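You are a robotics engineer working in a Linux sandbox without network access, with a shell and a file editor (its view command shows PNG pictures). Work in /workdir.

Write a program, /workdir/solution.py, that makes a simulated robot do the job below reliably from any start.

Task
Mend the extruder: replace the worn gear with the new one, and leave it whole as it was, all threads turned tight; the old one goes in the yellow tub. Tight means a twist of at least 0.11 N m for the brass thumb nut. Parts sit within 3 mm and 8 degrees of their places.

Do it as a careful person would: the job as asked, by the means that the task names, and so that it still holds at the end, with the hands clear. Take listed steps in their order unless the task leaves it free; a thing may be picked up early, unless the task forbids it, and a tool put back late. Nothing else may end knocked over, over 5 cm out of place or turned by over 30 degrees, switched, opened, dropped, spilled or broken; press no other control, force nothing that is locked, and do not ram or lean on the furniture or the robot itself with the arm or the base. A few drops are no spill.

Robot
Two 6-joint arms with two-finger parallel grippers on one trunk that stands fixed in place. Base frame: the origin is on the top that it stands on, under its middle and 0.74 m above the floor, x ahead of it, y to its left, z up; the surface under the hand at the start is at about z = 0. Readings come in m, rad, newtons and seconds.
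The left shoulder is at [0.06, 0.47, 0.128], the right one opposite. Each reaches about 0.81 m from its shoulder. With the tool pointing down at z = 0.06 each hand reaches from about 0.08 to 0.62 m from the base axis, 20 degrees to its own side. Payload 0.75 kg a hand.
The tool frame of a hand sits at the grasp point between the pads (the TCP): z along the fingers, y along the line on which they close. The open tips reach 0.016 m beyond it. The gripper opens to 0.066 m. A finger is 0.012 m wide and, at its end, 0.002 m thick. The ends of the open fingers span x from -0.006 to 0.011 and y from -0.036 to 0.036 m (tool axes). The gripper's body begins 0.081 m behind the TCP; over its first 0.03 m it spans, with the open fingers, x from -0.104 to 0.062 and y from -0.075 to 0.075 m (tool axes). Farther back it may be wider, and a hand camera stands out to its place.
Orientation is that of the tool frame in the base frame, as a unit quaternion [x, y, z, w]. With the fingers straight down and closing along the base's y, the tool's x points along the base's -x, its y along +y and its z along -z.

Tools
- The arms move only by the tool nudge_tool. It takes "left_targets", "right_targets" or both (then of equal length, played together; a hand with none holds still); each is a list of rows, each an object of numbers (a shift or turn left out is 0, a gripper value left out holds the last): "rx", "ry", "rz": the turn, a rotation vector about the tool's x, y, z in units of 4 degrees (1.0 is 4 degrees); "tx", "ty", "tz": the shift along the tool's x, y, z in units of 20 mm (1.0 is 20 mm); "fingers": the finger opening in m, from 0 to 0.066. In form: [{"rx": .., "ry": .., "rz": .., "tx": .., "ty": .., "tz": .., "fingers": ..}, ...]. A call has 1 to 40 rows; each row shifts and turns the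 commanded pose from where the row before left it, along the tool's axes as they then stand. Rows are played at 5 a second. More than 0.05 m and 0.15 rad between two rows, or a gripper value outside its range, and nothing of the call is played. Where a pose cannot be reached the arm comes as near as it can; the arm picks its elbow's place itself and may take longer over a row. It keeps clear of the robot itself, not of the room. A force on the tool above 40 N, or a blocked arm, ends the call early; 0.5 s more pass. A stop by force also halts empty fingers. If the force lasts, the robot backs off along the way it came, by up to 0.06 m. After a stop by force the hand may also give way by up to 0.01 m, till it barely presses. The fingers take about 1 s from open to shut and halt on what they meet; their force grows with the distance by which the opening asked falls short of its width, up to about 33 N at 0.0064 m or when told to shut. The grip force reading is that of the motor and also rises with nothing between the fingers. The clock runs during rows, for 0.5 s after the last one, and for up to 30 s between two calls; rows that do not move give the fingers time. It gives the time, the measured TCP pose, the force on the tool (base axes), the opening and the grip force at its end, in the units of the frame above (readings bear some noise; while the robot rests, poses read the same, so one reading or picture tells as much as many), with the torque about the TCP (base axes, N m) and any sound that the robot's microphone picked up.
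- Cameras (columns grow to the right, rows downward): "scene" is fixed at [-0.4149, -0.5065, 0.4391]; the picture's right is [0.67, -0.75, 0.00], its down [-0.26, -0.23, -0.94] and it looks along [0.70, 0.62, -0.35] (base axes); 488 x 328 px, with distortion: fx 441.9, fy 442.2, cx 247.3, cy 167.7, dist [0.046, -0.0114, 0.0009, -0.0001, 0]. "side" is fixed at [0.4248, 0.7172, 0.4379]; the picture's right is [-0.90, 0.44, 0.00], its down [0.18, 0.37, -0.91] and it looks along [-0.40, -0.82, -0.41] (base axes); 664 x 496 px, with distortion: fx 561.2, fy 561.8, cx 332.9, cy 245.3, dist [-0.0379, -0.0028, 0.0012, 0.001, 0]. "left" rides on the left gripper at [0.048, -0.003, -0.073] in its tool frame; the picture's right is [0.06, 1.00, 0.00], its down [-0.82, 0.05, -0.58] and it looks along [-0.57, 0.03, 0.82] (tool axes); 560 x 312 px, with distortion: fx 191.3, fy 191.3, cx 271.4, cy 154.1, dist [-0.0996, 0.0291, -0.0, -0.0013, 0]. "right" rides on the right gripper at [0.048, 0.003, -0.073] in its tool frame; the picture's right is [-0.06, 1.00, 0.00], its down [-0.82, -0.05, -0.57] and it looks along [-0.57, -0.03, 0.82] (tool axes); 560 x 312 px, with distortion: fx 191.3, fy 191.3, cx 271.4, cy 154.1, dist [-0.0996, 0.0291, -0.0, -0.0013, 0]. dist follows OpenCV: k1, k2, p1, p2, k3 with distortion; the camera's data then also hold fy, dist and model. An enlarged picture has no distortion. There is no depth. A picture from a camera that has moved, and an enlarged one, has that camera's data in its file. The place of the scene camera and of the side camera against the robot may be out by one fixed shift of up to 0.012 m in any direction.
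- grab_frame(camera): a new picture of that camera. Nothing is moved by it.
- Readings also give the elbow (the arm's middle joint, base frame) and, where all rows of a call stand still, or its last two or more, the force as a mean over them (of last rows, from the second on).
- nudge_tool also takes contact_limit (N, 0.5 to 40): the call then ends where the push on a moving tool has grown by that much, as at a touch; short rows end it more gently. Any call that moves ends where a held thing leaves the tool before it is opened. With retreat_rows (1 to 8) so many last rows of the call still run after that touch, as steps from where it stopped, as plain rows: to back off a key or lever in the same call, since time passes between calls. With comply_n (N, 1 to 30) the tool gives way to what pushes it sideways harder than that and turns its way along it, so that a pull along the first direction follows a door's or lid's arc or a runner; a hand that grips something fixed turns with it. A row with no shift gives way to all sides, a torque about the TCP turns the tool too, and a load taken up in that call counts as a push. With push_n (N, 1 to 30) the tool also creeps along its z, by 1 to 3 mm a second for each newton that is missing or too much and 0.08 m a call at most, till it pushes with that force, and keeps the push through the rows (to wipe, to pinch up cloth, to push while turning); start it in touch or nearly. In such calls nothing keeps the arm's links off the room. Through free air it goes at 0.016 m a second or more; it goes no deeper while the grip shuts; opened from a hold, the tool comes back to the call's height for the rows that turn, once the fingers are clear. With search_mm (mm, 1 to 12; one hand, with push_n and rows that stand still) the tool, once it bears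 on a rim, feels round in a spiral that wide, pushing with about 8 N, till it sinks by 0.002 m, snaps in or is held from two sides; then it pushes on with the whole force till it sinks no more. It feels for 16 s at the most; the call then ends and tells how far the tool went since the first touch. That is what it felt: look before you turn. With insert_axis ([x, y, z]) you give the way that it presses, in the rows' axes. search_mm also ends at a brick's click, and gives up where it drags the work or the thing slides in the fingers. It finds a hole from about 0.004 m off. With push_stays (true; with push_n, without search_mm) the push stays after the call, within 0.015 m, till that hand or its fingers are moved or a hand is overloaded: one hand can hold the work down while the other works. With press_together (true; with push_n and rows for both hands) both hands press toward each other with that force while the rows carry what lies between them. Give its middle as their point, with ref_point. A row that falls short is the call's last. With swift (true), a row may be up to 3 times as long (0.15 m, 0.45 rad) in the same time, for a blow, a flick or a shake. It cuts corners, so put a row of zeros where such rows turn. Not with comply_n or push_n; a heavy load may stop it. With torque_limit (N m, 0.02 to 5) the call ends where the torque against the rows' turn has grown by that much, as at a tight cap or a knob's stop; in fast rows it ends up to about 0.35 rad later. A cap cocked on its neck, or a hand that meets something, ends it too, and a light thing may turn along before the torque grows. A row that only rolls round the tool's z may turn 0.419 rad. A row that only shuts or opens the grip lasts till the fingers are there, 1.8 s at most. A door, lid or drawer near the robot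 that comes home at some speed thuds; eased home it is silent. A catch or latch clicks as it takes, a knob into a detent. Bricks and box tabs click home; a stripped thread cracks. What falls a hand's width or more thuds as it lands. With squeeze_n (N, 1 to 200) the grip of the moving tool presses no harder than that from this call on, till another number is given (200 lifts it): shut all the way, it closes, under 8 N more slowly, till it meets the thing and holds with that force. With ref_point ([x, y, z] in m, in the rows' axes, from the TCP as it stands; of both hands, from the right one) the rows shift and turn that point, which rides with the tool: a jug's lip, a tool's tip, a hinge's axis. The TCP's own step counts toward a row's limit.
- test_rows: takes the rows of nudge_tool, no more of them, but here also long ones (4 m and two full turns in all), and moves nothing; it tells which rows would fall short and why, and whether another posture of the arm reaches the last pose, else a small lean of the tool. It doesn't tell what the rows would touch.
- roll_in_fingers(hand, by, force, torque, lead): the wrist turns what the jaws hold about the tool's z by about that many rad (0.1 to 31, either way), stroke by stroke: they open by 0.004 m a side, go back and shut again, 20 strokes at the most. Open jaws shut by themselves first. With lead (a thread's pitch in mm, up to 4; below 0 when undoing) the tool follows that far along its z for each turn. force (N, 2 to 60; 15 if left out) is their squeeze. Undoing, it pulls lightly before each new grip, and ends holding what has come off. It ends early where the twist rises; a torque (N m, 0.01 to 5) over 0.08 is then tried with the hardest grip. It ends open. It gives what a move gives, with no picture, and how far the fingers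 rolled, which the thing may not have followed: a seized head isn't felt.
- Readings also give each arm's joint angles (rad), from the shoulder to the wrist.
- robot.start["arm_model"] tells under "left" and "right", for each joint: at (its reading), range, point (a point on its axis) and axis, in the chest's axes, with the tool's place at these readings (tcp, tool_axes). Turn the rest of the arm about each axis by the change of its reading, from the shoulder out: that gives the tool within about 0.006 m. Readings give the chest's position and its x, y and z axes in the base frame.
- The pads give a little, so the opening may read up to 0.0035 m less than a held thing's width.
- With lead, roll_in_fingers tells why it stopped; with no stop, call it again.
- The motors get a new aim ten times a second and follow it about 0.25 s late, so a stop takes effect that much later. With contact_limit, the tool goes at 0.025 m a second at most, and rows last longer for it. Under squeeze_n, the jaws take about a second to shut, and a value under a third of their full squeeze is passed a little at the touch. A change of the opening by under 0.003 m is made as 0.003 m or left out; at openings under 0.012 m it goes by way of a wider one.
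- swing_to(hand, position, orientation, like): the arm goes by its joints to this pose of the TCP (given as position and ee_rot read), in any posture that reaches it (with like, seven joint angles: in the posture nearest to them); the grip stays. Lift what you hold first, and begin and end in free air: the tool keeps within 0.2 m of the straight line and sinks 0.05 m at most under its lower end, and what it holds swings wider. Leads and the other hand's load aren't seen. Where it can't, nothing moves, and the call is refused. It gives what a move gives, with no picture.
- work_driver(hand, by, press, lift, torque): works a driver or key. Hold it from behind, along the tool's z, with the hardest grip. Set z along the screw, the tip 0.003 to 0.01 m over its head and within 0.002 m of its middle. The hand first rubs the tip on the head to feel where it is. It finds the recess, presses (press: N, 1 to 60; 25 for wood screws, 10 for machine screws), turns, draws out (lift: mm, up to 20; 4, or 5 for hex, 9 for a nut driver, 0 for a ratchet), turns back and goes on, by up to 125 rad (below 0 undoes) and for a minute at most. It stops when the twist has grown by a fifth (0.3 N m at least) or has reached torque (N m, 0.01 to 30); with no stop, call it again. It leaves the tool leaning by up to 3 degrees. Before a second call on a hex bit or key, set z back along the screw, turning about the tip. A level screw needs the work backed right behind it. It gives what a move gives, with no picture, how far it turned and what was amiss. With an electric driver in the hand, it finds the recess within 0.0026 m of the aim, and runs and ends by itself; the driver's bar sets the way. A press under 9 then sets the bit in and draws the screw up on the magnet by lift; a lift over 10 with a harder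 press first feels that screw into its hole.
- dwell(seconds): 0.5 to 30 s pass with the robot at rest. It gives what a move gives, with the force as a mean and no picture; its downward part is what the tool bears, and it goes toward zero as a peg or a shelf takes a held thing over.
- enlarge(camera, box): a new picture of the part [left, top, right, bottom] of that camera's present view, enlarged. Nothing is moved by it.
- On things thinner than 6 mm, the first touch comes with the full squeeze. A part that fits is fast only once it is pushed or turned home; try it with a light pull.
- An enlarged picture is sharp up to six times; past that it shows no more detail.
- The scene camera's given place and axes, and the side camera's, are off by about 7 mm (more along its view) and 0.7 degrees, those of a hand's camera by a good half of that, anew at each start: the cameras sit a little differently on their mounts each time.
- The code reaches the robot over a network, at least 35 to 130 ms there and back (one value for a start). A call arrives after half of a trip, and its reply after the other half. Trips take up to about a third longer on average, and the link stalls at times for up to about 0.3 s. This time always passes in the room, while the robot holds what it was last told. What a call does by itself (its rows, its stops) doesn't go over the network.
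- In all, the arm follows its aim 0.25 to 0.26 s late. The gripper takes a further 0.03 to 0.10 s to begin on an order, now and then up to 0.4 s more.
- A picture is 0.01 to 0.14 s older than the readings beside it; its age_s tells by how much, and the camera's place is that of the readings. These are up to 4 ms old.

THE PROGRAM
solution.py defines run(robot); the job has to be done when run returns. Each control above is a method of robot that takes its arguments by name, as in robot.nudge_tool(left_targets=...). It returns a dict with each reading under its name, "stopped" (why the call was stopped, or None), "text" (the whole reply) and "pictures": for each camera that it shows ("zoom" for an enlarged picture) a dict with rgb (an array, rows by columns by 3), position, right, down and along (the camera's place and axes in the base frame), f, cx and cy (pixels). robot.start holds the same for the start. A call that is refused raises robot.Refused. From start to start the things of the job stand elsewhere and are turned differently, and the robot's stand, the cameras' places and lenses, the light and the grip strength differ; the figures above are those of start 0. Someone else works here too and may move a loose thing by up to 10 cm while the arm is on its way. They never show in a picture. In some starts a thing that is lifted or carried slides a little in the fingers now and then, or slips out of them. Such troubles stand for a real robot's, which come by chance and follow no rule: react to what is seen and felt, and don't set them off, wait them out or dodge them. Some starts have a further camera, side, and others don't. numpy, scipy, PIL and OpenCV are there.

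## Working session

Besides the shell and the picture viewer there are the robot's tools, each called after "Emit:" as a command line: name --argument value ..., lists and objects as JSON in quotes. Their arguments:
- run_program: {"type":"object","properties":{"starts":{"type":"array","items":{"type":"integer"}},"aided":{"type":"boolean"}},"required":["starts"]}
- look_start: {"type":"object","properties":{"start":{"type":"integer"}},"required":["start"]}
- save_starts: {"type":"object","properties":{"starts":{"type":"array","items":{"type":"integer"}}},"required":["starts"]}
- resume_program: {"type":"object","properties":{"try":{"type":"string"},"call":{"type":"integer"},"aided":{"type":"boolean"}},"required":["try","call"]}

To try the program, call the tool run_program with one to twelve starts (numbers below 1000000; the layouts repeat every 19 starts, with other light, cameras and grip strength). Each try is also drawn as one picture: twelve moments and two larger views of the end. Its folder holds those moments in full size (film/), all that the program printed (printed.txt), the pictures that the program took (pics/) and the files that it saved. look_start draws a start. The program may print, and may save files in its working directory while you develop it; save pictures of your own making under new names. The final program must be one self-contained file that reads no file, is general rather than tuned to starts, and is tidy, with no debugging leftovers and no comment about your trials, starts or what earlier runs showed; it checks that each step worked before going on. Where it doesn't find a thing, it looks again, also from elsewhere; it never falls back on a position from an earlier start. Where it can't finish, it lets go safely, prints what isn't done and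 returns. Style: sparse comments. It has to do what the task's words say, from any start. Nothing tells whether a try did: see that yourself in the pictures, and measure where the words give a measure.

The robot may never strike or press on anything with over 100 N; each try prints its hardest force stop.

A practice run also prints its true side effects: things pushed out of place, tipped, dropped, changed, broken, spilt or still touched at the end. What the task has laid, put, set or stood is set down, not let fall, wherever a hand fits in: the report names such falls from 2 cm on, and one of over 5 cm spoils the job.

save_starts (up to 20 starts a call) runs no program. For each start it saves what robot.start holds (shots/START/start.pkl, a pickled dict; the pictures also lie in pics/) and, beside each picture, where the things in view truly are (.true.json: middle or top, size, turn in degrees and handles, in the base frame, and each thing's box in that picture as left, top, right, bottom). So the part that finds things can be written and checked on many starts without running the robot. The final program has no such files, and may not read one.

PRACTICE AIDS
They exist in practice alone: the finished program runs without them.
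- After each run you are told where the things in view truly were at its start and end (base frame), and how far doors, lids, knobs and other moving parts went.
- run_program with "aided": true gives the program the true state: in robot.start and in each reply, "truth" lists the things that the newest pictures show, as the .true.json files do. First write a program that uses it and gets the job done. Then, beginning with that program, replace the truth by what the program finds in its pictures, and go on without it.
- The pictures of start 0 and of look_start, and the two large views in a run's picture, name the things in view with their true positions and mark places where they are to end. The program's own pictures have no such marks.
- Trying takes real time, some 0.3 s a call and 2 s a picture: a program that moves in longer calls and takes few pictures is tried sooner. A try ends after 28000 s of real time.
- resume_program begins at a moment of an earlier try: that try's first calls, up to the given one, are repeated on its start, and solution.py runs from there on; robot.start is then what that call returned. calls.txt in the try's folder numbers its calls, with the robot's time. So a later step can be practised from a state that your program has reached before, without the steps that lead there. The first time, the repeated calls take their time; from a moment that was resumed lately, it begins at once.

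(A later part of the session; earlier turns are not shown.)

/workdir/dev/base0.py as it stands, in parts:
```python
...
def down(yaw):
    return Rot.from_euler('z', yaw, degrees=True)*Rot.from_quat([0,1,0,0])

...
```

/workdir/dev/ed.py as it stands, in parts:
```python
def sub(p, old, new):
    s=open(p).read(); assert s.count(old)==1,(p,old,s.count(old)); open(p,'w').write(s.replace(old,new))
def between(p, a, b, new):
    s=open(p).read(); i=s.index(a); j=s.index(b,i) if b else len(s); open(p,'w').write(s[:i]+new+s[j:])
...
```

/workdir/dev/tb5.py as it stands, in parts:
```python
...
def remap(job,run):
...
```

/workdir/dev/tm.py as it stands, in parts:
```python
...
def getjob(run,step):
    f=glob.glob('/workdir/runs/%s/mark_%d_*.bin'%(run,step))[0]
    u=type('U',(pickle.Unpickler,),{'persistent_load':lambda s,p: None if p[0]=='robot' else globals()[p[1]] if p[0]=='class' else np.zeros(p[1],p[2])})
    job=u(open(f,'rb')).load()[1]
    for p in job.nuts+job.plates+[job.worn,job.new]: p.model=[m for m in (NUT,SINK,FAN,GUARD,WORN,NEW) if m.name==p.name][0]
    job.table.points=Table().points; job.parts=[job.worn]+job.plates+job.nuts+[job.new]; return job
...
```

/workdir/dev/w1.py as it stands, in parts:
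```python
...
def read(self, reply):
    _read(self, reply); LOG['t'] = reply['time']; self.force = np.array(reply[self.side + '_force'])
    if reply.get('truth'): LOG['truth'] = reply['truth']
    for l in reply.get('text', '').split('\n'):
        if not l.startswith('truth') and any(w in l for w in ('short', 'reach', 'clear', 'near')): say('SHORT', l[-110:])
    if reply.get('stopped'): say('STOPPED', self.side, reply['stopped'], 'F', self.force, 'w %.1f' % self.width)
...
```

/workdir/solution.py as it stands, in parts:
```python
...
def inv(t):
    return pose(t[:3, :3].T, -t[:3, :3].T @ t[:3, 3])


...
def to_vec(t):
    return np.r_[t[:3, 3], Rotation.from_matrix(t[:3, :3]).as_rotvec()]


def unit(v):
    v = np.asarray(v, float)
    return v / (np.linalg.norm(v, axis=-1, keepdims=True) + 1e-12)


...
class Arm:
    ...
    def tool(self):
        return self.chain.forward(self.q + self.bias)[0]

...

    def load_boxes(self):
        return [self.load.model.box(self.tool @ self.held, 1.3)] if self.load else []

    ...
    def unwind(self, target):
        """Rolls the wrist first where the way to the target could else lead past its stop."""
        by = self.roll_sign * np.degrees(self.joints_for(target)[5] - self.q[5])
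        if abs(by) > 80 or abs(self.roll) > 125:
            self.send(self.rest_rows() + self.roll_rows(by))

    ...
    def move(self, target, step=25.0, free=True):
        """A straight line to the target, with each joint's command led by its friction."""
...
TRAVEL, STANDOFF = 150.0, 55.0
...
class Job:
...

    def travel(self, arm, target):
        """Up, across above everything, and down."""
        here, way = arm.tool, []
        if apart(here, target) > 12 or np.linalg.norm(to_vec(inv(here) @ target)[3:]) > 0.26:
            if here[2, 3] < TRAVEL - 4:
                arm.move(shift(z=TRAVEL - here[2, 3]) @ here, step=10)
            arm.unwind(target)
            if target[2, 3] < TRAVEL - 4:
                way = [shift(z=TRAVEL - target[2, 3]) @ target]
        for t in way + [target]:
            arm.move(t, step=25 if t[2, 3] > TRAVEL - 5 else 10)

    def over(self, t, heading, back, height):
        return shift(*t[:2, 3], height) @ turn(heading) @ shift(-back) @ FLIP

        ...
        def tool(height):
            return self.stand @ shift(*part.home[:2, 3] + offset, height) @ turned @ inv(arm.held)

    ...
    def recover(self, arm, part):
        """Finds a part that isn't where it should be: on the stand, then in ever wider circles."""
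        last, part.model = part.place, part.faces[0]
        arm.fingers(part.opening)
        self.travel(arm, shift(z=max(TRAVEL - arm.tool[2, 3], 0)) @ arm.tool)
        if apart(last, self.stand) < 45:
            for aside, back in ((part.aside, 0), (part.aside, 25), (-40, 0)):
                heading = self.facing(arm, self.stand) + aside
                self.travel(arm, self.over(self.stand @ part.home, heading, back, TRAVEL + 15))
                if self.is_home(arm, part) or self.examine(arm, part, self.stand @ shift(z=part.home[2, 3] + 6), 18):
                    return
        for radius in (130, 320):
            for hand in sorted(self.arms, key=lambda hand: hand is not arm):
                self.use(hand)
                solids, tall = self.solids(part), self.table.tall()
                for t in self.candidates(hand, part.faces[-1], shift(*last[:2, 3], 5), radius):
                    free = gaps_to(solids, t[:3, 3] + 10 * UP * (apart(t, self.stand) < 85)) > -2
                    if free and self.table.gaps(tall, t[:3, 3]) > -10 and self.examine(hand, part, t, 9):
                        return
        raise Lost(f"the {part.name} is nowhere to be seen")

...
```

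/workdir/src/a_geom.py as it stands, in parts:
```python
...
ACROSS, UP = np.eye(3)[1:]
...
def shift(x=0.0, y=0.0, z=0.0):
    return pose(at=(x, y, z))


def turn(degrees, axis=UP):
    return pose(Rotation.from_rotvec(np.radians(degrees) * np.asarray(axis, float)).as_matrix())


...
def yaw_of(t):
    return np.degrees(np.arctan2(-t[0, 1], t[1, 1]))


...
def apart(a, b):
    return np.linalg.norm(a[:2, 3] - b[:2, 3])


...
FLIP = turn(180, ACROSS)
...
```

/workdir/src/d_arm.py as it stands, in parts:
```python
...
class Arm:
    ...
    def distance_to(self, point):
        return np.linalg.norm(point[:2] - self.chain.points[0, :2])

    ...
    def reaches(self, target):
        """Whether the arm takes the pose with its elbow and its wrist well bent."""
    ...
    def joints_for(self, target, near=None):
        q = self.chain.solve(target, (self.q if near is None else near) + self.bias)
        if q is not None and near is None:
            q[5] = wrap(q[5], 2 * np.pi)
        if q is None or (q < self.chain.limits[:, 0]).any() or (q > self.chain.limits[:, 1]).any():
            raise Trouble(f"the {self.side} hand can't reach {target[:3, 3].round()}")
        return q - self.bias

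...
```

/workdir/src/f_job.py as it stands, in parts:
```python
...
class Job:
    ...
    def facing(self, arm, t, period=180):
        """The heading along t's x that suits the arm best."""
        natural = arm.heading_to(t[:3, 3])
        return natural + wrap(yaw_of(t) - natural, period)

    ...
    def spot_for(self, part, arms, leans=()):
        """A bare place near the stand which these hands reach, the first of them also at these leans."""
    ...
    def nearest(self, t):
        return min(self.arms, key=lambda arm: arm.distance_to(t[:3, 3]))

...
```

```bash
cd /workdir && sed -n 280,300p src/f_job.py && cat src/a_geom.py && cat dev/tb5.py | head -80 && ls dev | head -100 && ls -d runs/* 2>/dev/null | tail -30; ls
```

```text
        options = []
        for arm in self.arms:
            asides = np.abs(wrap(np.array([yaw_of(t @ FLIP) for t in tools]) - arm.heading_to(part.place[:3, 3])))
            own = merit - 0.04 * asides - 30 * (asides > 125) + 15 * (arm is preferred and arm.works_at(part.place))
            own[0] += 20 * bool(arm is preferred and part.model.period and near[0] > -3)
            options += [(own[i], arm, i) for i in np.flatnonzero((asides < 160) & (near > -20) & (far > -50))]
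        for _, arm, i in sorted(options, key=lambda option: -option[0]):
            if arm.distance_to(part.place[:3, 3]) > 160 and self.gets_at(arm, tools[i]):
                return arm, grasps[i]
        raise Trouble(f"no hand gets at the {part.name}")

    # ---- handling

    def grip(self, arm, part, at):
        """Shuts the fingers on the part, which lies at that pose."""
        arm.fingers(0)
        if abs(arm.width - part.width) > 2.5:
            arm.fingers(part.opening)
            return False
        held = inv(arm.tool) @ at
        held[1, 3] = 0
"""Replaces the extruder's worn gear. Lengths are in mm, poses are 4 x 4 matrices."""
from contextlib import suppress
from functools import partial

import cv2
import numpy as np
from scipy.spatial.transform import Rotation

ACROSS, UP = np.eye(3)[1:]


class Trouble(Exception):
    """A step could not be done."""


class Lost(Trouble):
    """A part was sought in vain."""


# ---------------------------------------------------------------- geometry

def pose(rot=np.eye(3), at=(0, 0, 0)):
    t = np.eye(4)
    t[:3, :3], t[:3, 3] = rot, at
    return t


def shift(x=0.0, y=0.0, z=0.0):
    return pose(at=(x, y, z))


def turn(degrees, axis=UP):
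    return pose(Rotation.from_rotvec(np.radians(degrees) * np.asarray(axis, float)).as_matrix())


def inv(t):
    return pose(t[:3, :3].T, -t[:3, :3].T @ t[:3, 3])


def apply(t, points):
    return np.asarray(points, float) @ t[:3, :3].T + t[:3, 3]


def from_vec(v):
    return pose(cv2.Rodrigues(np.array(v[3:], float))[0], v[:3])


def to_vec(t):
    return np.r_[t[:3, 3], Rotation.from_matrix(t[:3, :3]).as_rotvec()]


def unit(v):
    v = np.asarray(v, float)
    return v / (np.linalg.norm(v, axis=-1, keepdims=True) + 1e-12)


def wrap(degrees, period=360.0):
    return (degrees + period / 2) % period - period / 2


def yaw_of(t):
    return np.degrees(np.arctan2(-t[0, 1], t[1, 1]))


def tilt_of(t):
    return np.degrees(np.arccos(np.clip(t[2, 2], -1, 1)))


def upright(t):
    return shift(*t[:3, 3]) @ turn(yaw_of(t))


def nearest_turn(t, yaw, period):
    """Of the poses that look alike, one every period, the one nearest to that yaw."""
    off = yaw - yaw_of(t)
    return t @ turn(off - wrap(off, period) if period else off)


def apart(a, b):
    return np.linalg.norm(a[:2, 3] - b[:2, 3])


def gaps_to(boxes, points, steep=1.0):
    """How far the points are from the boxes (pose, low corner, high corner); heights count `steep` times."""
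    gaps = np.inf
    for t, low, high in boxes:
        p = apply(inv(t), points)
        gaps = np.minimum(gaps, (np.maximum(low - p, p - high) * (1, 1, steep)).max(-1))
    return gaps


FLIP = turn(180, ACROSS)


def downward(at, yaw):
    """The tool pointing down, its camera looking towards the heading yaw."""
    return shift(*at) @ turn(yaw) @ FLIP


__name__='cap'
exec(open('/workdir/dev/tm.py').read().split("if __name__")[0])
exec(open('/workdir/dev/tb4.py').read().split("\n",1)[1].split("if __name__")[0])
def remap(job,run):
    T=Table(); T.low=job.table.low; n=0
    ns=[n for n in range(5,30) if os.path.exists('/workdir/runs/%s/p%03d.pkl'%(run,n)) and not glob.glob('/workdir/runs/%s/m%03d_*'%(run,n))]
    used=[]
    for n in ns:
        v,p=loadv(run,n)
        if v.f<200 and abs(p['tool'][2,3]-280)<15 and len([u for u in used if u[0]==p['side']])<2 and abs(abs(p['tool'][1,3])-(220,390)[len([u for u in used if u[0]==p['side']])])<25 and n>(6 if p['side']=='left' else 14):
            T.add_view(v); used.append((p['side'],n))
    job.table=T; return used
seen=set(); ims=[]
for run in sorted(glob.glob('/workdir/runs/02[134]_*')+glob.glob('/workdir/runs/034_*'))[::-1]:
    if int(run.split('start')[1])%19 in seen: continue
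    seen.add(int(run.split('start')[1])%19)
    run=os.path.basename(run); job=getjob(run,1); arm=job.nearest(job.stand); out=[]; job.bad_spots=[]
    old=job.table.bare.copy(); used=remap(job,run)
    for a in job.arms: a.chain.limits[4,0]=0.25
    for p in job.parts: p.faces=[p.model]; p.failed=[]
    if job.relay is not None: job.relay=None; job.relay=job.spot_for(job.new,job.arms)
    ds=[]
    for p in job.nuts+job.plates[::-1]:
        job.mounted.remove(p); t=job.spot_for(p,[arm]); p.place=t@turn(job.facing(arm,job.stand)-yaw_of(job.stand)); ds.append(int(apart(t,job.stand)))
    p=job.plates[0]; ex=[]
    for k in range(2):
        try:
            t=job.spot_for(p,[arm],(41,-49)); ex.append(t); job.bad_spots.append(t)
            out.append('%s far %d'%(t[:2,3],min(job.room(p,[t@p.grasp(0,l)])[1][0] for l in (0,41,-49))))
        except Trouble: out.append('none')
    print(run,len(used),arm.side[0],ds,' | '.join(out),flush=True)
    ims.append(cv2.resize(drawmap(job,ex),None,fx=.5,fy=.5,interpolation=cv2.INTER_AREA))
cv2.imwrite('/workdir/pics/m.png',grid(ims,4))
an1.py
an2.py
an3.py
ba.py
base0.py
bundle_all.py
c1.py
cap.py
clean_030.py
clean_035.py
diag1.py
diag2.py
drop1.py
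drop2.py
ed.py
f1.py
f2.pkl
f2.py
f3.pkl
f3.py
f4.py
f5.py
fallback_026.py
h1.py
h2.py
kin0.py
layouts.pkl
mk.sh
mont.py
o1.py
o2.py
rec.py
rematch.py
s1.py
sheet.py
show.py
t1.pkl
t1.py
t2.pkl
t2.py
t3.py
t4.pkl
t4.py
tb.py
tb2.py
tb3.py
tb4.py
tb5.py
te.py
te2.py
tg.py
tm.py
util.py
vis0.py
w1.py
x1.py
x2.py
x3.py
x4.py
x5.py
x6.py
x7.py
x8.py
xb.py
runs/034_start100
runs/034_start101
runs/034_start102
runs/034_start97
runs/034_start98
runs/034_start99
runs/035_start103
runs/035_start104
runs/035_start105
runs/035_start106
runs/035_start107
runs/035_start108
runs/035_start109
runs/035_start110
runs/035_start111
runs/035_start112
runs/035_start113
runs/035_start114
runs/036_start114
runs/037_start114
runs/038_start115
runs/038_start116
runs/038_start117
runs/038_start118
runs/038_start119
runs/038_start120
runs/038_start121
runs/038_start122
runs/038_start123
runs/038_start124
dev
pics
runs
shots
solution.py
src
start0
```

```bash
cd /workdir && cat dev/tm.py && tail -8 runs/038_start116/calls.txt | cut -c1-400 && ls runs/038_start116 && cat dev/ed.py && cat dev/mk.sh && cat dev/w1.py
```

```text
exec(open('/workdir/dev/util.py').read())
exec(open('/workdir/dev/rec.py').read())
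def getjob(run,step):
    f=glob.glob('/workdir/runs/%s/mark_%d_*.bin'%(run,step))[0]
    u=type('U',(pickle.Unpickler,),{'persistent_load':lambda s,p: None if p[0]=='robot' else globals()[p[1]] if p[0]=='class' else np.zeros(p[1],p[2])})
    job=u(open(f,'rb')).load()[1]
    for p in job.nuts+job.plates+[job.worn,job.new]: p.model=[m for m in (NUT,SINK,FAN,GUARD,WORN,NEW) if m.name==p.name][0]
    job.table.points=Table().points; job.parts=[job.worn]+job.plates+job.nuts+[job.new]; return job
def drawmap(job,extra=()):
    T=job.table; im=np.zeros(T.SHAPE+(3,),np.uint8); im[T.bare]=(170,170,170); im[T.low&~T.bare]=(160,80,0); im[T.tall()]=(0,0,120)
    s=3; im=cv2.resize(im,None,fx=s,fy=s,interpolation=0); px=lambda p:tuple(((np.array(p[:2])-T.CORNER)/T.CELL*s+s/2).astype(int)[::-1].tolist())
    def sq(t,h,c): cv2.polylines(im,[np.array([px(p) for p in apply(t,[(h[0],h[1],0),(h[0],-h[1],0),(-h[0],-h[1],0),(-h[0],h[1],0)])])],True,c,1)
    sq(job.stand,(65,50),(255,255,0)); sq(job.tub,(60,60),(0,255,255)); sq(job.dish,(60,60),(255,255,255))
    for a in job.arms:
        for r in (170,548): cv2.circle(im,px(a.chain.points[0]),int(r/T.CELL*s),(0,160,0),1)
    for p in job.nuts+job.plates+[job.worn,job.new]:
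        if p.place is not None: sq(p.place,(p.model.half,)*2,(255,0,255))
    if job.relay is not None: cv2.circle(im,px(job.relay[:3,3]),int(32/5*s),(0,128,255),1)
    for t in extra: sq(t,(21,21),(0,255,0))
    return im[::-1,::-1].copy()
if __name__=='__main__':
    cv2.imwrite('/workdir/pics/m.png',grid([drawmap(getjob(*(a.split(':')[0],int(a.split(':')[1])))) for a in sys.argv[1:]],2))
209 340.8 s nudge_tool
210 341.9 s nudge_tool
211 342.9 s nudge_tool
212 344.0 s nudge_tool
213 345.2 s nudge_tool
214 346.3 s nudge_tool
215 347.4 s nudge_tool
216 348.3 s nudge_tool
calls.txt
film
film.png
pics
printed.txt
solution.py
def sub(p, old, new):
    s=open(p).read(); assert s.count(old)==1,(p,old,s.count(old)); open(p,'w').write(s.replace(old,new))
def between(p, a, b, new):
    s=open(p).read(); i=s.index(a); j=s.index(b,i) if b else len(s); open(p,'w').write(s[:i]+new+s[j:])
A,B,C,D,T,F=['/workdir/src/'+n for n in 'a_geom.py b_vision.py c_models.py d_arm.py e_table.py f_job.py'.split()]
#!/bin/bash
# mk.sh [-m markfile] files...
cd /workdir; M=""; if [ "$1" = -m ]; then M=$2; shift 2; fi
cat src/*.py dev/rec.py "$@" > solution.py
if [ -n "$M" ]; then python3 -c "
import base64,zlib;print('STATE =',base64.b64encode(zlib.compress(open('$M','rb').read())))" >> solution.py; fi
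python3 -c "exec(open('solution.py').read())"

import traceback
LOG = dict(fits=[], n=0, depth=0, robot=None, t=0.0, arm=None)
NOTES = []
def say(*a):
    l = '%4.0f c%-3d ' % (LOG['t'], LOG['robot'].n[0]) + ' ' * LOG['depth'] + ' '.join(str(x) for x in a); print(l)
    if a[0] in ('TURN', 'SHORT', 'DROP', 'END', '  TRUE', '  found', 'TROUBLE', 'MOVED'): NOTES.append(l)
def ps(t):
    return 'None' if t is None else '(%.1f %.1f %.1f y%.1f t%.1f)' % (*t[:3, 3], yaw_of(t), tilt_of(t))
def brief(x):
    if isinstance(x, Arm): return x.side[0].upper()
    if isinstance(x, (Part, Model)): return x.name
    if isinstance(x, np.ndarray) and x.shape == (4, 4): return ps(x)
    if isinstance(x, float): return '%.1f' % x
    if isinstance(x, list): return '[' + ','.join(brief(y) for y in x) + ']'
    return '' if callable(x) else str(x)
def traced(cls, name, post=None):
    f = getattr(cls, name)
    def g(self, *a, **k):
        say(name, *[brief(x) for x in a]); LOG['depth'] += 1
        try:
            r = f(self, *a, **k)
            if post: say('->', post(self, r, *a))
            return r
        finally: LOG['depth'] -= 1
    setattr(cls, name, g)
_read = Arm.read
def read(self, reply):
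    _read(self, reply); LOG['t'] = reply['time']; self.force = np.array(reply[self.side + '_force'])
    if reply.get('truth'): LOG['truth'] = reply['truth']
    for l in reply.get('text', '').split('\n'):
        if not l.startswith('truth') and any(w in l for w in ('short', 'reach', 'clear', 'near')): say('SHORT', l[-110:])
    if reply.get('stopped'): say('STOPPED', self.side, reply['stopped'], 'F', self.force, 'w %.1f' % self.width)
Arm.read = read
_pic = Arm.picture
def picture(self, box=None):
    if LOG['robot'].n[0] > LOG.get('cap', 1500): raise RuntimeError('call cap')
    v = _pic(self, box); LOG['n'] += 1; v.n = LOG['n']; LOG['arm'] = self
    keep('p%03d' % v.n, self, v, truth=LOG.get('truth'), load=self.load and self.load.name, held=self.held); return v
Arm.picture = picture
_Fit = Fit.__init__
def fit_init(self, *a, **k):
    _Fit(self, *a, **k); LOG['fit'] = self
Fit.__init__ = fit_init
_near = fit_near
def fit_near(*a, **k):
    LOG['fit'] = None; r = _near(*a, **k); LOG['fits'].append((r, LOG['fit'])); return r
_match = match
def match(view, model, guess, doubt, hiding=(), **k):
    LOG['fits'] = []
    r = _match(view, model, guess, doubt, hiding, **k)
    (_, got), f = ([x for x in LOG['fits'] if x[0][1] is r] or [max(LOG['fits'], key=lambda x: x[0][0])])[0]
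    pickle.dump(dict(guess=guess, doubt=doubt, hiding=hiding, got=got, name=model.name, edges=model.edges.astype(np.float32), outline=len(model.outline), boxes=model.boxes, ok=r is not None), open('m%03d_%s.pkl' % (view.n, model.name[:4].strip()), 'wb'))
    say('p%03d' % view.n, model.name, 'ok' if r is not None else 'FAIL', '' if f is None else 'sh %.2f n %d %s d %s' % (f.share, f.count, ps(got), to_vec(inv(guess) @ got) * (1, 1, 1, 57.3, 57.3, 57.3)))
    return r
_settle = Arm.settle
def settle(self, *a, **k):
    n = LOG['robot'].n[0]; m = _settle(self, *a, **k); say('settle', LOG['robot'].n[0] - n, m, to_vec(inv(a[0]) @ self.tool) * (1, 1, 1, 57.3, 57.3, 57.3), 'sag', (1000 * self.sag).round(), 'fr', (1000 * self.friction).round(), 'q', self.q); return m
_desc = Arm.descend
def descend(self, t):
    n = LOG['robot'].n[0]; _desc(self, t); say('descend', LOG['robot'].n[0] - n, to_vec(inv(t) @ self.tool)[:3])
Arm.descend = descend
_mv = Arm.move
def move(self, *a, **k):
    r = _mv(self, *a, **k)
    if self.load and k.get('free') is False and LOG.get('job'): say('  at', ps(inv(LOG['job'].stand) @ self.tool @ self.held), 'F', self.force)
    return r
Arm.move = move
Arm.settle = settle
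for n in 'recover survey find_tray find take_off set_down pick_up put_on unscrew screw_on turn_over see_tub'.split():
    if hasattr(Job, n): traced(Job, n)
traced(Job, 'is_home', lambda s, r, *a: r)
traced(Job, 'spot_for', lambda s, r, *a: ps(r))
traced(Job, 'grip', lambda s, r, arm, part, *a: '%s w %.1f F %s held %s' % (r, arm.width, arm.force, ps(arm.held @ np.eye(4)) if r else ''))
traced(Job, 'release', lambda s, r, arm, *a: 'in stand %s F %s' % (ps(inv(s.stand) @ arm.tool @ arm.held), arm.force))
_rr = Arm.send
def send(self, rows, **o):
    r = _rr(self, rows, **o)
    if self.load is not None and self.load.model is NUT and 'rz' in rows[-1] and len(rows[-1]) == 1: say('roll %.0f twist %.3f w %.1f' % (self.roll, self.twist, self.width))
    return r
Arm.send = send
_rec = Job.recover
def recover(self, arm, part):
    n = LOG['n']; src = mine(self, part); ok = 'LOST'
    try: _rec(self, arm, part); ok = 'home' if part in self.mounted else mine(self, part)
    finally: say('DROP', part.name[:5], 'p%d-%d' % (n + 1, LOG['n']), 'true', rel(part.name), 'found', ok)
Job.recover = recover
_T = Trouble.__init__
def trouble_init(self, *a):
    _T(self, *a)
    if not any(f.name == 'reaches' for f in traceback.extract_stack()): say('TROUBLE', *a)
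Trouble.__init__ = trouble_init
traced(Job, 'grasp_for', lambda s, r, part, pref: '%s aside %.0f lean %.0f room %s' % (r[0].side, wrap(yaw_of(part.place @ r[1] @ FLIP) - r[0].heading_to(part.place[:3, 3])), np.degrees(np.arcsin(inv(r[1])[0, 2])), np.ravel(s.room(part, [part.place @ r[1]]))))
_tos = Job.turn_on_stand
def turn_on_stand(self, arm, part):
    r = _tos(self, arm, part); t = self.stand @ part.home @ r @ inv(arm.held)
    say('TURN', part.name[:5], round(yaw_of(r)), 'aside', round(wrap(yaw_of(t @ FLIP) - arm.heading_to(self.stand[:3, 3])))); return r
Job.turn_on_stand = turn_on_stand
def trs(name):
    return [t for t in LOG.get('truth', []) if 'centre' in t and t['name'] == {'guard': 'fan guard', 'fan': 'cooling fan', 'thumb nut': 'brass thumb nut', 'motor': 'extruder motor'}.get(name, name)]
def rel(name):
    s = (trs('motor') or [LOG.get('motor')])[0]; LOG['motor'] = s
    return ' '.join('%s t%s' % (apply(inv(shift(*1000 * np.array(s['centre'][:2])) @ turn(s['yaw'])), 1000 * np.array(t['centre'])).round(), t.get('tilt')) for t in trs(name)) if s else ''
def mine(job, part):
    s = LOG.get('motor'); S = nearest_turn(upright(job.stand), s['yaw'] if s else 0, 180); S[2, 3] = job.stand[2, 3]
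    return '%s t%.0f%s' % (apply(inv(S) @ part.place, (0, 0, part.model.height / 2)).round(), tilt_of(part.place), '' if part.model is part.faces[0] else ' BACK')
_ex = Job.examine
def examine(self, arm, part, guess, across):
    LOG['fits'] = []; r = _ex(self, arm, part, guess, across); fits = [f[0] for f in LOG['fits']]; n = len(TILTS) if part.model.period else 1
    best = [max(fits[i:i + n], key=lambda f: f[0]) for i in range(0, len(fits), n)]
    pickle.dump(dict(guess=guess, across=across, solids=self.solids(part), name=part.name, stand=self.stand, ok=r, fits=fits), open('e%03d.pkl' % LOG['n'], 'wb'))
    say('p%03d' % LOG['n'], 'examine', ps(guess), r, ' | '.join('%.2f %s' % (s, ps(t)) for s, t in best))
    return r
Job.examine = examine
_low = Job.lower
def lower(self, arm, at):
    name = arm.load.name; r = _low(self, arm, at); say('lower', ps(at), '->', ps(arm.tool @ arm.held), 'true', rel(name)); return r
Job.lower = lower
def upgrade(job):
    job.table.points = Table().points
    for a in job.arms: a.chain.limits[4, 0] = 0.25
    job.parts = [job.worn] + job.plates + job.nuts + [job.new]
    for p in job.parts:
        back = p.model is not getattr(p, 'faces', [p.model])[0]; p.faces = [m for m in (NUT, SINK, SINK_BACK, FAN, FAN_BACK, GUARD, WORN, NEW) if m.name == p.name]; p.model = p.faces[int(back)]; p.lost = getattr(p, 'lost', False); p.failed = []
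def run(robot):
    robot, state = restore(robot); LOG['robot'] = robot
    job = Job(robot) if state is None else state
    LOG['job'] = job
    if state is not None:
        LOG["n"] = 500; upgrade(job)
    try:
        job.done = getattr(job, 'done', 0)
        while job.done < len(job.steps()):
            mark(job.done, robot, job)
            job.steps()[job.done][1](); job.done += 1
        job.withdraw()
        say('END')
    except Exception:
        print(traceback.format_exc()[-900:]); NOTES.append(traceback.format_exc().splitlines()[-1])
    print(' ' * 900)
    print('\n'.join(' '.join(n.split()[2:]) for n in NOTES)[-1400:].rjust(1400))
```

```bash
cd /workdir && cat > dev/tb6.py <<'E'
__name__='cap'
exec(open('/workdir/dev/tb5.py').read().split("seen=set()")[0])
seen=set()
first=True
for run in sorted(glob.glob('/workdir/runs/02[134]_*')+glob.glob('/workdir/runs/034_*'))[::-1]:
    if int(run.split('start')[1])%19 in seen: continue
    seen.add(int(run.split('start')[1])%19)
    run=os.path.basename(run); job=getjob(run,1); arm=job.nearest(job.stand); out=[]; job.bad_spots=[]
    used=remap(job,run)
    for a in job.arms: a.chain.limits[4,0]=0.25
    if first:
        first=False
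        a=job.arms[1]; print(a.chain.limits.round(2), a.chain.points.round())
        for z in (20,150,200):
          for tilt in (-5,0,5):
            ok=[];rs=[]
            for d in range(480,660,2):
                p=a.chain.points[0,:2]+d*np.array([np.cos(1.2),np.sin(1.2)])
                t=shift(*p,z)@turn(np.degrees(1.2))@turn(tilt,ACROSS)@FLIP
                try: q=a.joints_for(t); ok.append(d); ql=q
                except Trouble: pass
                if a.reaches(t): rs.append(d)
            print(z,tilt,max(ok),max(rs),ql.round(2))
    for p in job.parts: p.faces=[p.model]; p.failed=[]
    if job.relay is not None: job.relay=None; job.relay=job.spot_for(job.new,job.arms)
    ds=[]
    for p in job.nuts+job.plates[::-1]:
        job.mounted.remove(p); t=job.spot_for(p,[arm]); p.place=t@turn(job.facing(arm,job.stand)-yaw_of(job.stand)); ds.append((int(apart(t,job.stand)),int(arm.distance_to(t[:3,3]))))
    print(run,int(run.split('start')[1])%19,arm.side[0],'stand',[int(a.distance_to(job.stand[:3,3])) for a in job.arms],ds,'relay',None if job.relay is None else [int(a.distance_to(job.relay[:3,3])) for a in job.arms],flush=True)
E
time python3 dev/tb6.py
```

```text
[[-2.97  2.97]
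 [-1.74  1.14]
 [ 0.11  3.03]
 [-2.97  2.97]
 [ 0.25  2.12]
 [-3.05  3.05]] [[  54. -477.   83.]
 [  54. -477.  131.]
 [ 105. -416.  426.]
 [ 234. -263.  437.]
 [ 298. -187.  442.]
 [ 296. -189.  337.]]
20 -5 614 608 [ 1.2   1.14  0.39 -0.04  1.54  0.  ]
20 0 596 590 [ 1.2   1.13  0.41 -0.04  1.62  0.  ]
20 5 578 572 [ 1.2   1.12  0.43 -0.04  1.7   0.  ]
150 -5 582 572 [ 1.2   0.96  0.29 -0.04  1.81  0.  ]
150 0 564 554 [ 1.2   0.95  0.31 -0.04  1.89  0.  ]
150 5 546 538 [ 1.2   0.93  0.35 -0.04  1.96  0.  ]
200 -5 560 550 [ 1.2   0.87  0.3  -0.04  1.9   0.  ]
200 0 542 532 [ 1.2   0.86  0.31 -0.04  1.99  0.  ]
200 5 524 514 [ 1.2   0.84  0.35 -0.04  2.05  0.  ]
034_start99 4 r stand [534, 458] [(114, 547), (117, 362), (138, 540), (107, 443), (150, 317)] relay None
034_start98 3 r stand [578, 467] [(112, 546), (115, 370), (129, 418), (146, 322), (156, 542)] relay [487, 484]
034_start97 2 r stand [587, 428] [(97, 458), (109, 339), (121, 543), (125, 420), (158, 342)] relay [473, 510]
034_start102 7 l stand [481, 500] [(117, 386), (107, 398), (118, 534), (105, 539), (122, 359)] relay None
034_start101 6 l stand [480, 509] [(117, 398), (124, 547), (171, 376), (101, 413), (236, 308)] relay None
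034_start100 5 r stand [558, 455] [(105, 543), (115, 405), (125, 339), (163, 341), (209, 267)] relay [462, 496]
024_start74 17 r stand [536, 464] [(101, 508), (113, 372), (145, 381), (154, 532), (165, 323)] relay None
024_start73 16 l stand [506, 521] [(118, 407), (117, 521), (120, 391), (160, 360), (97, 451)] relay None
024_start72 15 l stand [466, 519] [(100, 545), (116, 371), (119, 536), (112, 475), (148, 327)] relay None
024_start71 14 l stand [424, 553] [(104, 320), (106, 524), (128, 380), (139, 292), (110, 535)] relay [506, 516]
024_start70 13 l stand [361, 589] [(97, 398), (111, 440), (117, 246), (140, 491), (123, 351)] relay [462, 494]
024_start69 12 r stand [563, 393] [(109, 475), (109, 427), (116, 505), (116, 278), (126, 375)] relay [477, 503]
024_start68 11 r stand [504, 463] [(113, 544), (120, 435), (130, 502), (113, 349), (125, 355)] relay None
024_start67 10 l stand [393, 591] [(103, 467), (108, 501), (107, 405), (115, 337), (115, 278)] relay [469, 494]
024_start65 8 r stand [568, 385] [(109, 482), (137, 520), (124, 287), (170, 546), (85, 332)] relay [462, 491]
023_start66 9 l stand [425, 553] [(110, 316), (148, 292), (201, 245), (291, 252), (314, 306)] relay [536, 419]
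023_start58 1 r stand [560, 395] [(100, 448), (100, 496), (118, 368), (129, 280), (117, 290)] relay [510, 479]
023_start57 0 r stand [490, 474] [(110, 535), (118, 371), (172, 323), (104, 411), (242, 247)] relay None
023_start56 18 l stand [443, 538] [(113, 545), (113, 344), (124, 327), (128, 536), (175, 269)] relay None
real	1m32.452s
user	1m29.725s
sys	0m1.873s
```

```bash
cd /workdir && python3 - <<'E'
exec(open('/workdir/dev/ed.py').read())
sub(D,'''    def load_boxes(self):
''','''    def above(self, t, height):
        """The pose lifted to that height, and drawn in towards the shoulder where the arm is too short for it."""
        top, inward = shift(z=height - t[2, 3]) @ t, unit(self.chain.points[0, :2] - t[:2, 3])
        return next(filter(self.reaches, (shift(*back * inward) @ top for back in range(0, 61, 10))), top)

    def load_boxes(self):
''')
between(F,'''    def travel(self, arm, target):''','''    def over(self''','''    def rise(self, arm):
        if arm.tool[2, 3] < TRAVEL - 4:
            arm.move(arm.above(arm.tool, TRAVEL), step=10)

    def travel(self, arm, target):
        """Up, across above everything, and down."""
        way = []
        if apart(arm.tool, target) > 12 or np.linalg.norm(to_vec(inv(arm.tool) @ target)[3:]) > 0.26:
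            self.rise(arm)
            arm.unwind(target)
            if target[2, 3] < TRAVEL - 4:
                way = [arm.above(target, TRAVEL)]
        for t in way + [target]:
            arm.move(t, step=25 if t[2, 3] > TRAVEL - 5 else 10)

''')
sub(F,'''        self.travel(arm, shift(z=max(TRAVEL - arm.tool[2, 3], 0)) @ arm.tool)
''','''        self.rise(arm)
''')
E
cat src/*.py > solution.py && python3 -c "exec(open('solution.py').read())" && diff dev/clean_035.py solution.py; awk 'length>120' solution.py | wc -l
cat > dev/tb7.py <<'E'
__name__='cap'
exec(open('/workdir/dev/tm.py').read().split("if __name__")[0])
job=getjob('034_start97',1); a=job.arms[1]; a.chain.limits[4,0]=0.25
for d in (400,540,547):
  for tilt in (-10,-5,0,5,10):
    p=a.chain.points[0,:2]+d*np.array([np.cos(1.2),np.sin(1.2)])
    t=shift(*p,50)@turn(np.degrees(1.2))@turn(tilt,ACROSS)@FLIP
    u=a.above(t,150); print(d,tilt,a.reaches(t),a.reaches(u),round(apart(t,u)),u[2,3])
E
python3 dev/tb7.py
```

```text
604a605,609
>     def above(self, t, height):
>         """The pose lifted to that height, and drawn in towards the shoulder where the arm is too short for it."""
>         top, inward = shift(z=height - t[2, 3]) @ t, unit(self.chain.points[0, :2] - t[:2, 3])
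>         return next(filter(self.reaches, (shift(*back * inward) @ top for back in range(0, 61, 10))), top)
> 
901a907,910
>     def rise(self, arm):
>         if arm.tool[2, 3] < TRAVEL - 4:
>             arm.move(arm.above(arm.tool, TRAVEL), step=10)
> 
904,907c913,915
<         here, way = arm.tool, []
<         if apart(here, target) > 12 or np.linalg.norm(to_vec(inv(here) @ target)[3:]) > 0.26:
<             if here[2, 3] < TRAVEL - 4:
<                 arm.move(shift(z=TRAVEL - here[2, 3]) @ here, step=10)
---
>         way = []
>         if apart(arm.tool, target) > 12 or np.linalg.norm(to_vec(inv(arm.tool) @ target)[3:]) > 0.26:
>             self.rise(arm)
910c918
<                 way = [shift(z=TRAVEL - target[2, 3]) @ target]
---
>                 way = [arm.above(target, TRAVEL)]
1342c1350
<         self.travel(arm, shift(z=max(TRAVEL - arm.tool[2, 3], 0)) @ arm.tool)
---
>         self.rise(arm)
0
400 -10 True True 0 150.0
400 -5 True True 0 150.0
400 0 True True 0 150.0
400 5 True True 0 150.0
400 10 True True 0 150.0
540 -10 True True 0 150.0
540 -5 True True 0 150.0
540 0 True True 0 150.0
540 5 True True 10 150.0
540 10 True True 20 150.0
547 -10 True True 0 150.0
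547 -5 True True 0 150.0
547 0 True True 0 150.0
547 5 True True 10 150.0
547 10 True True 30 150.0
```

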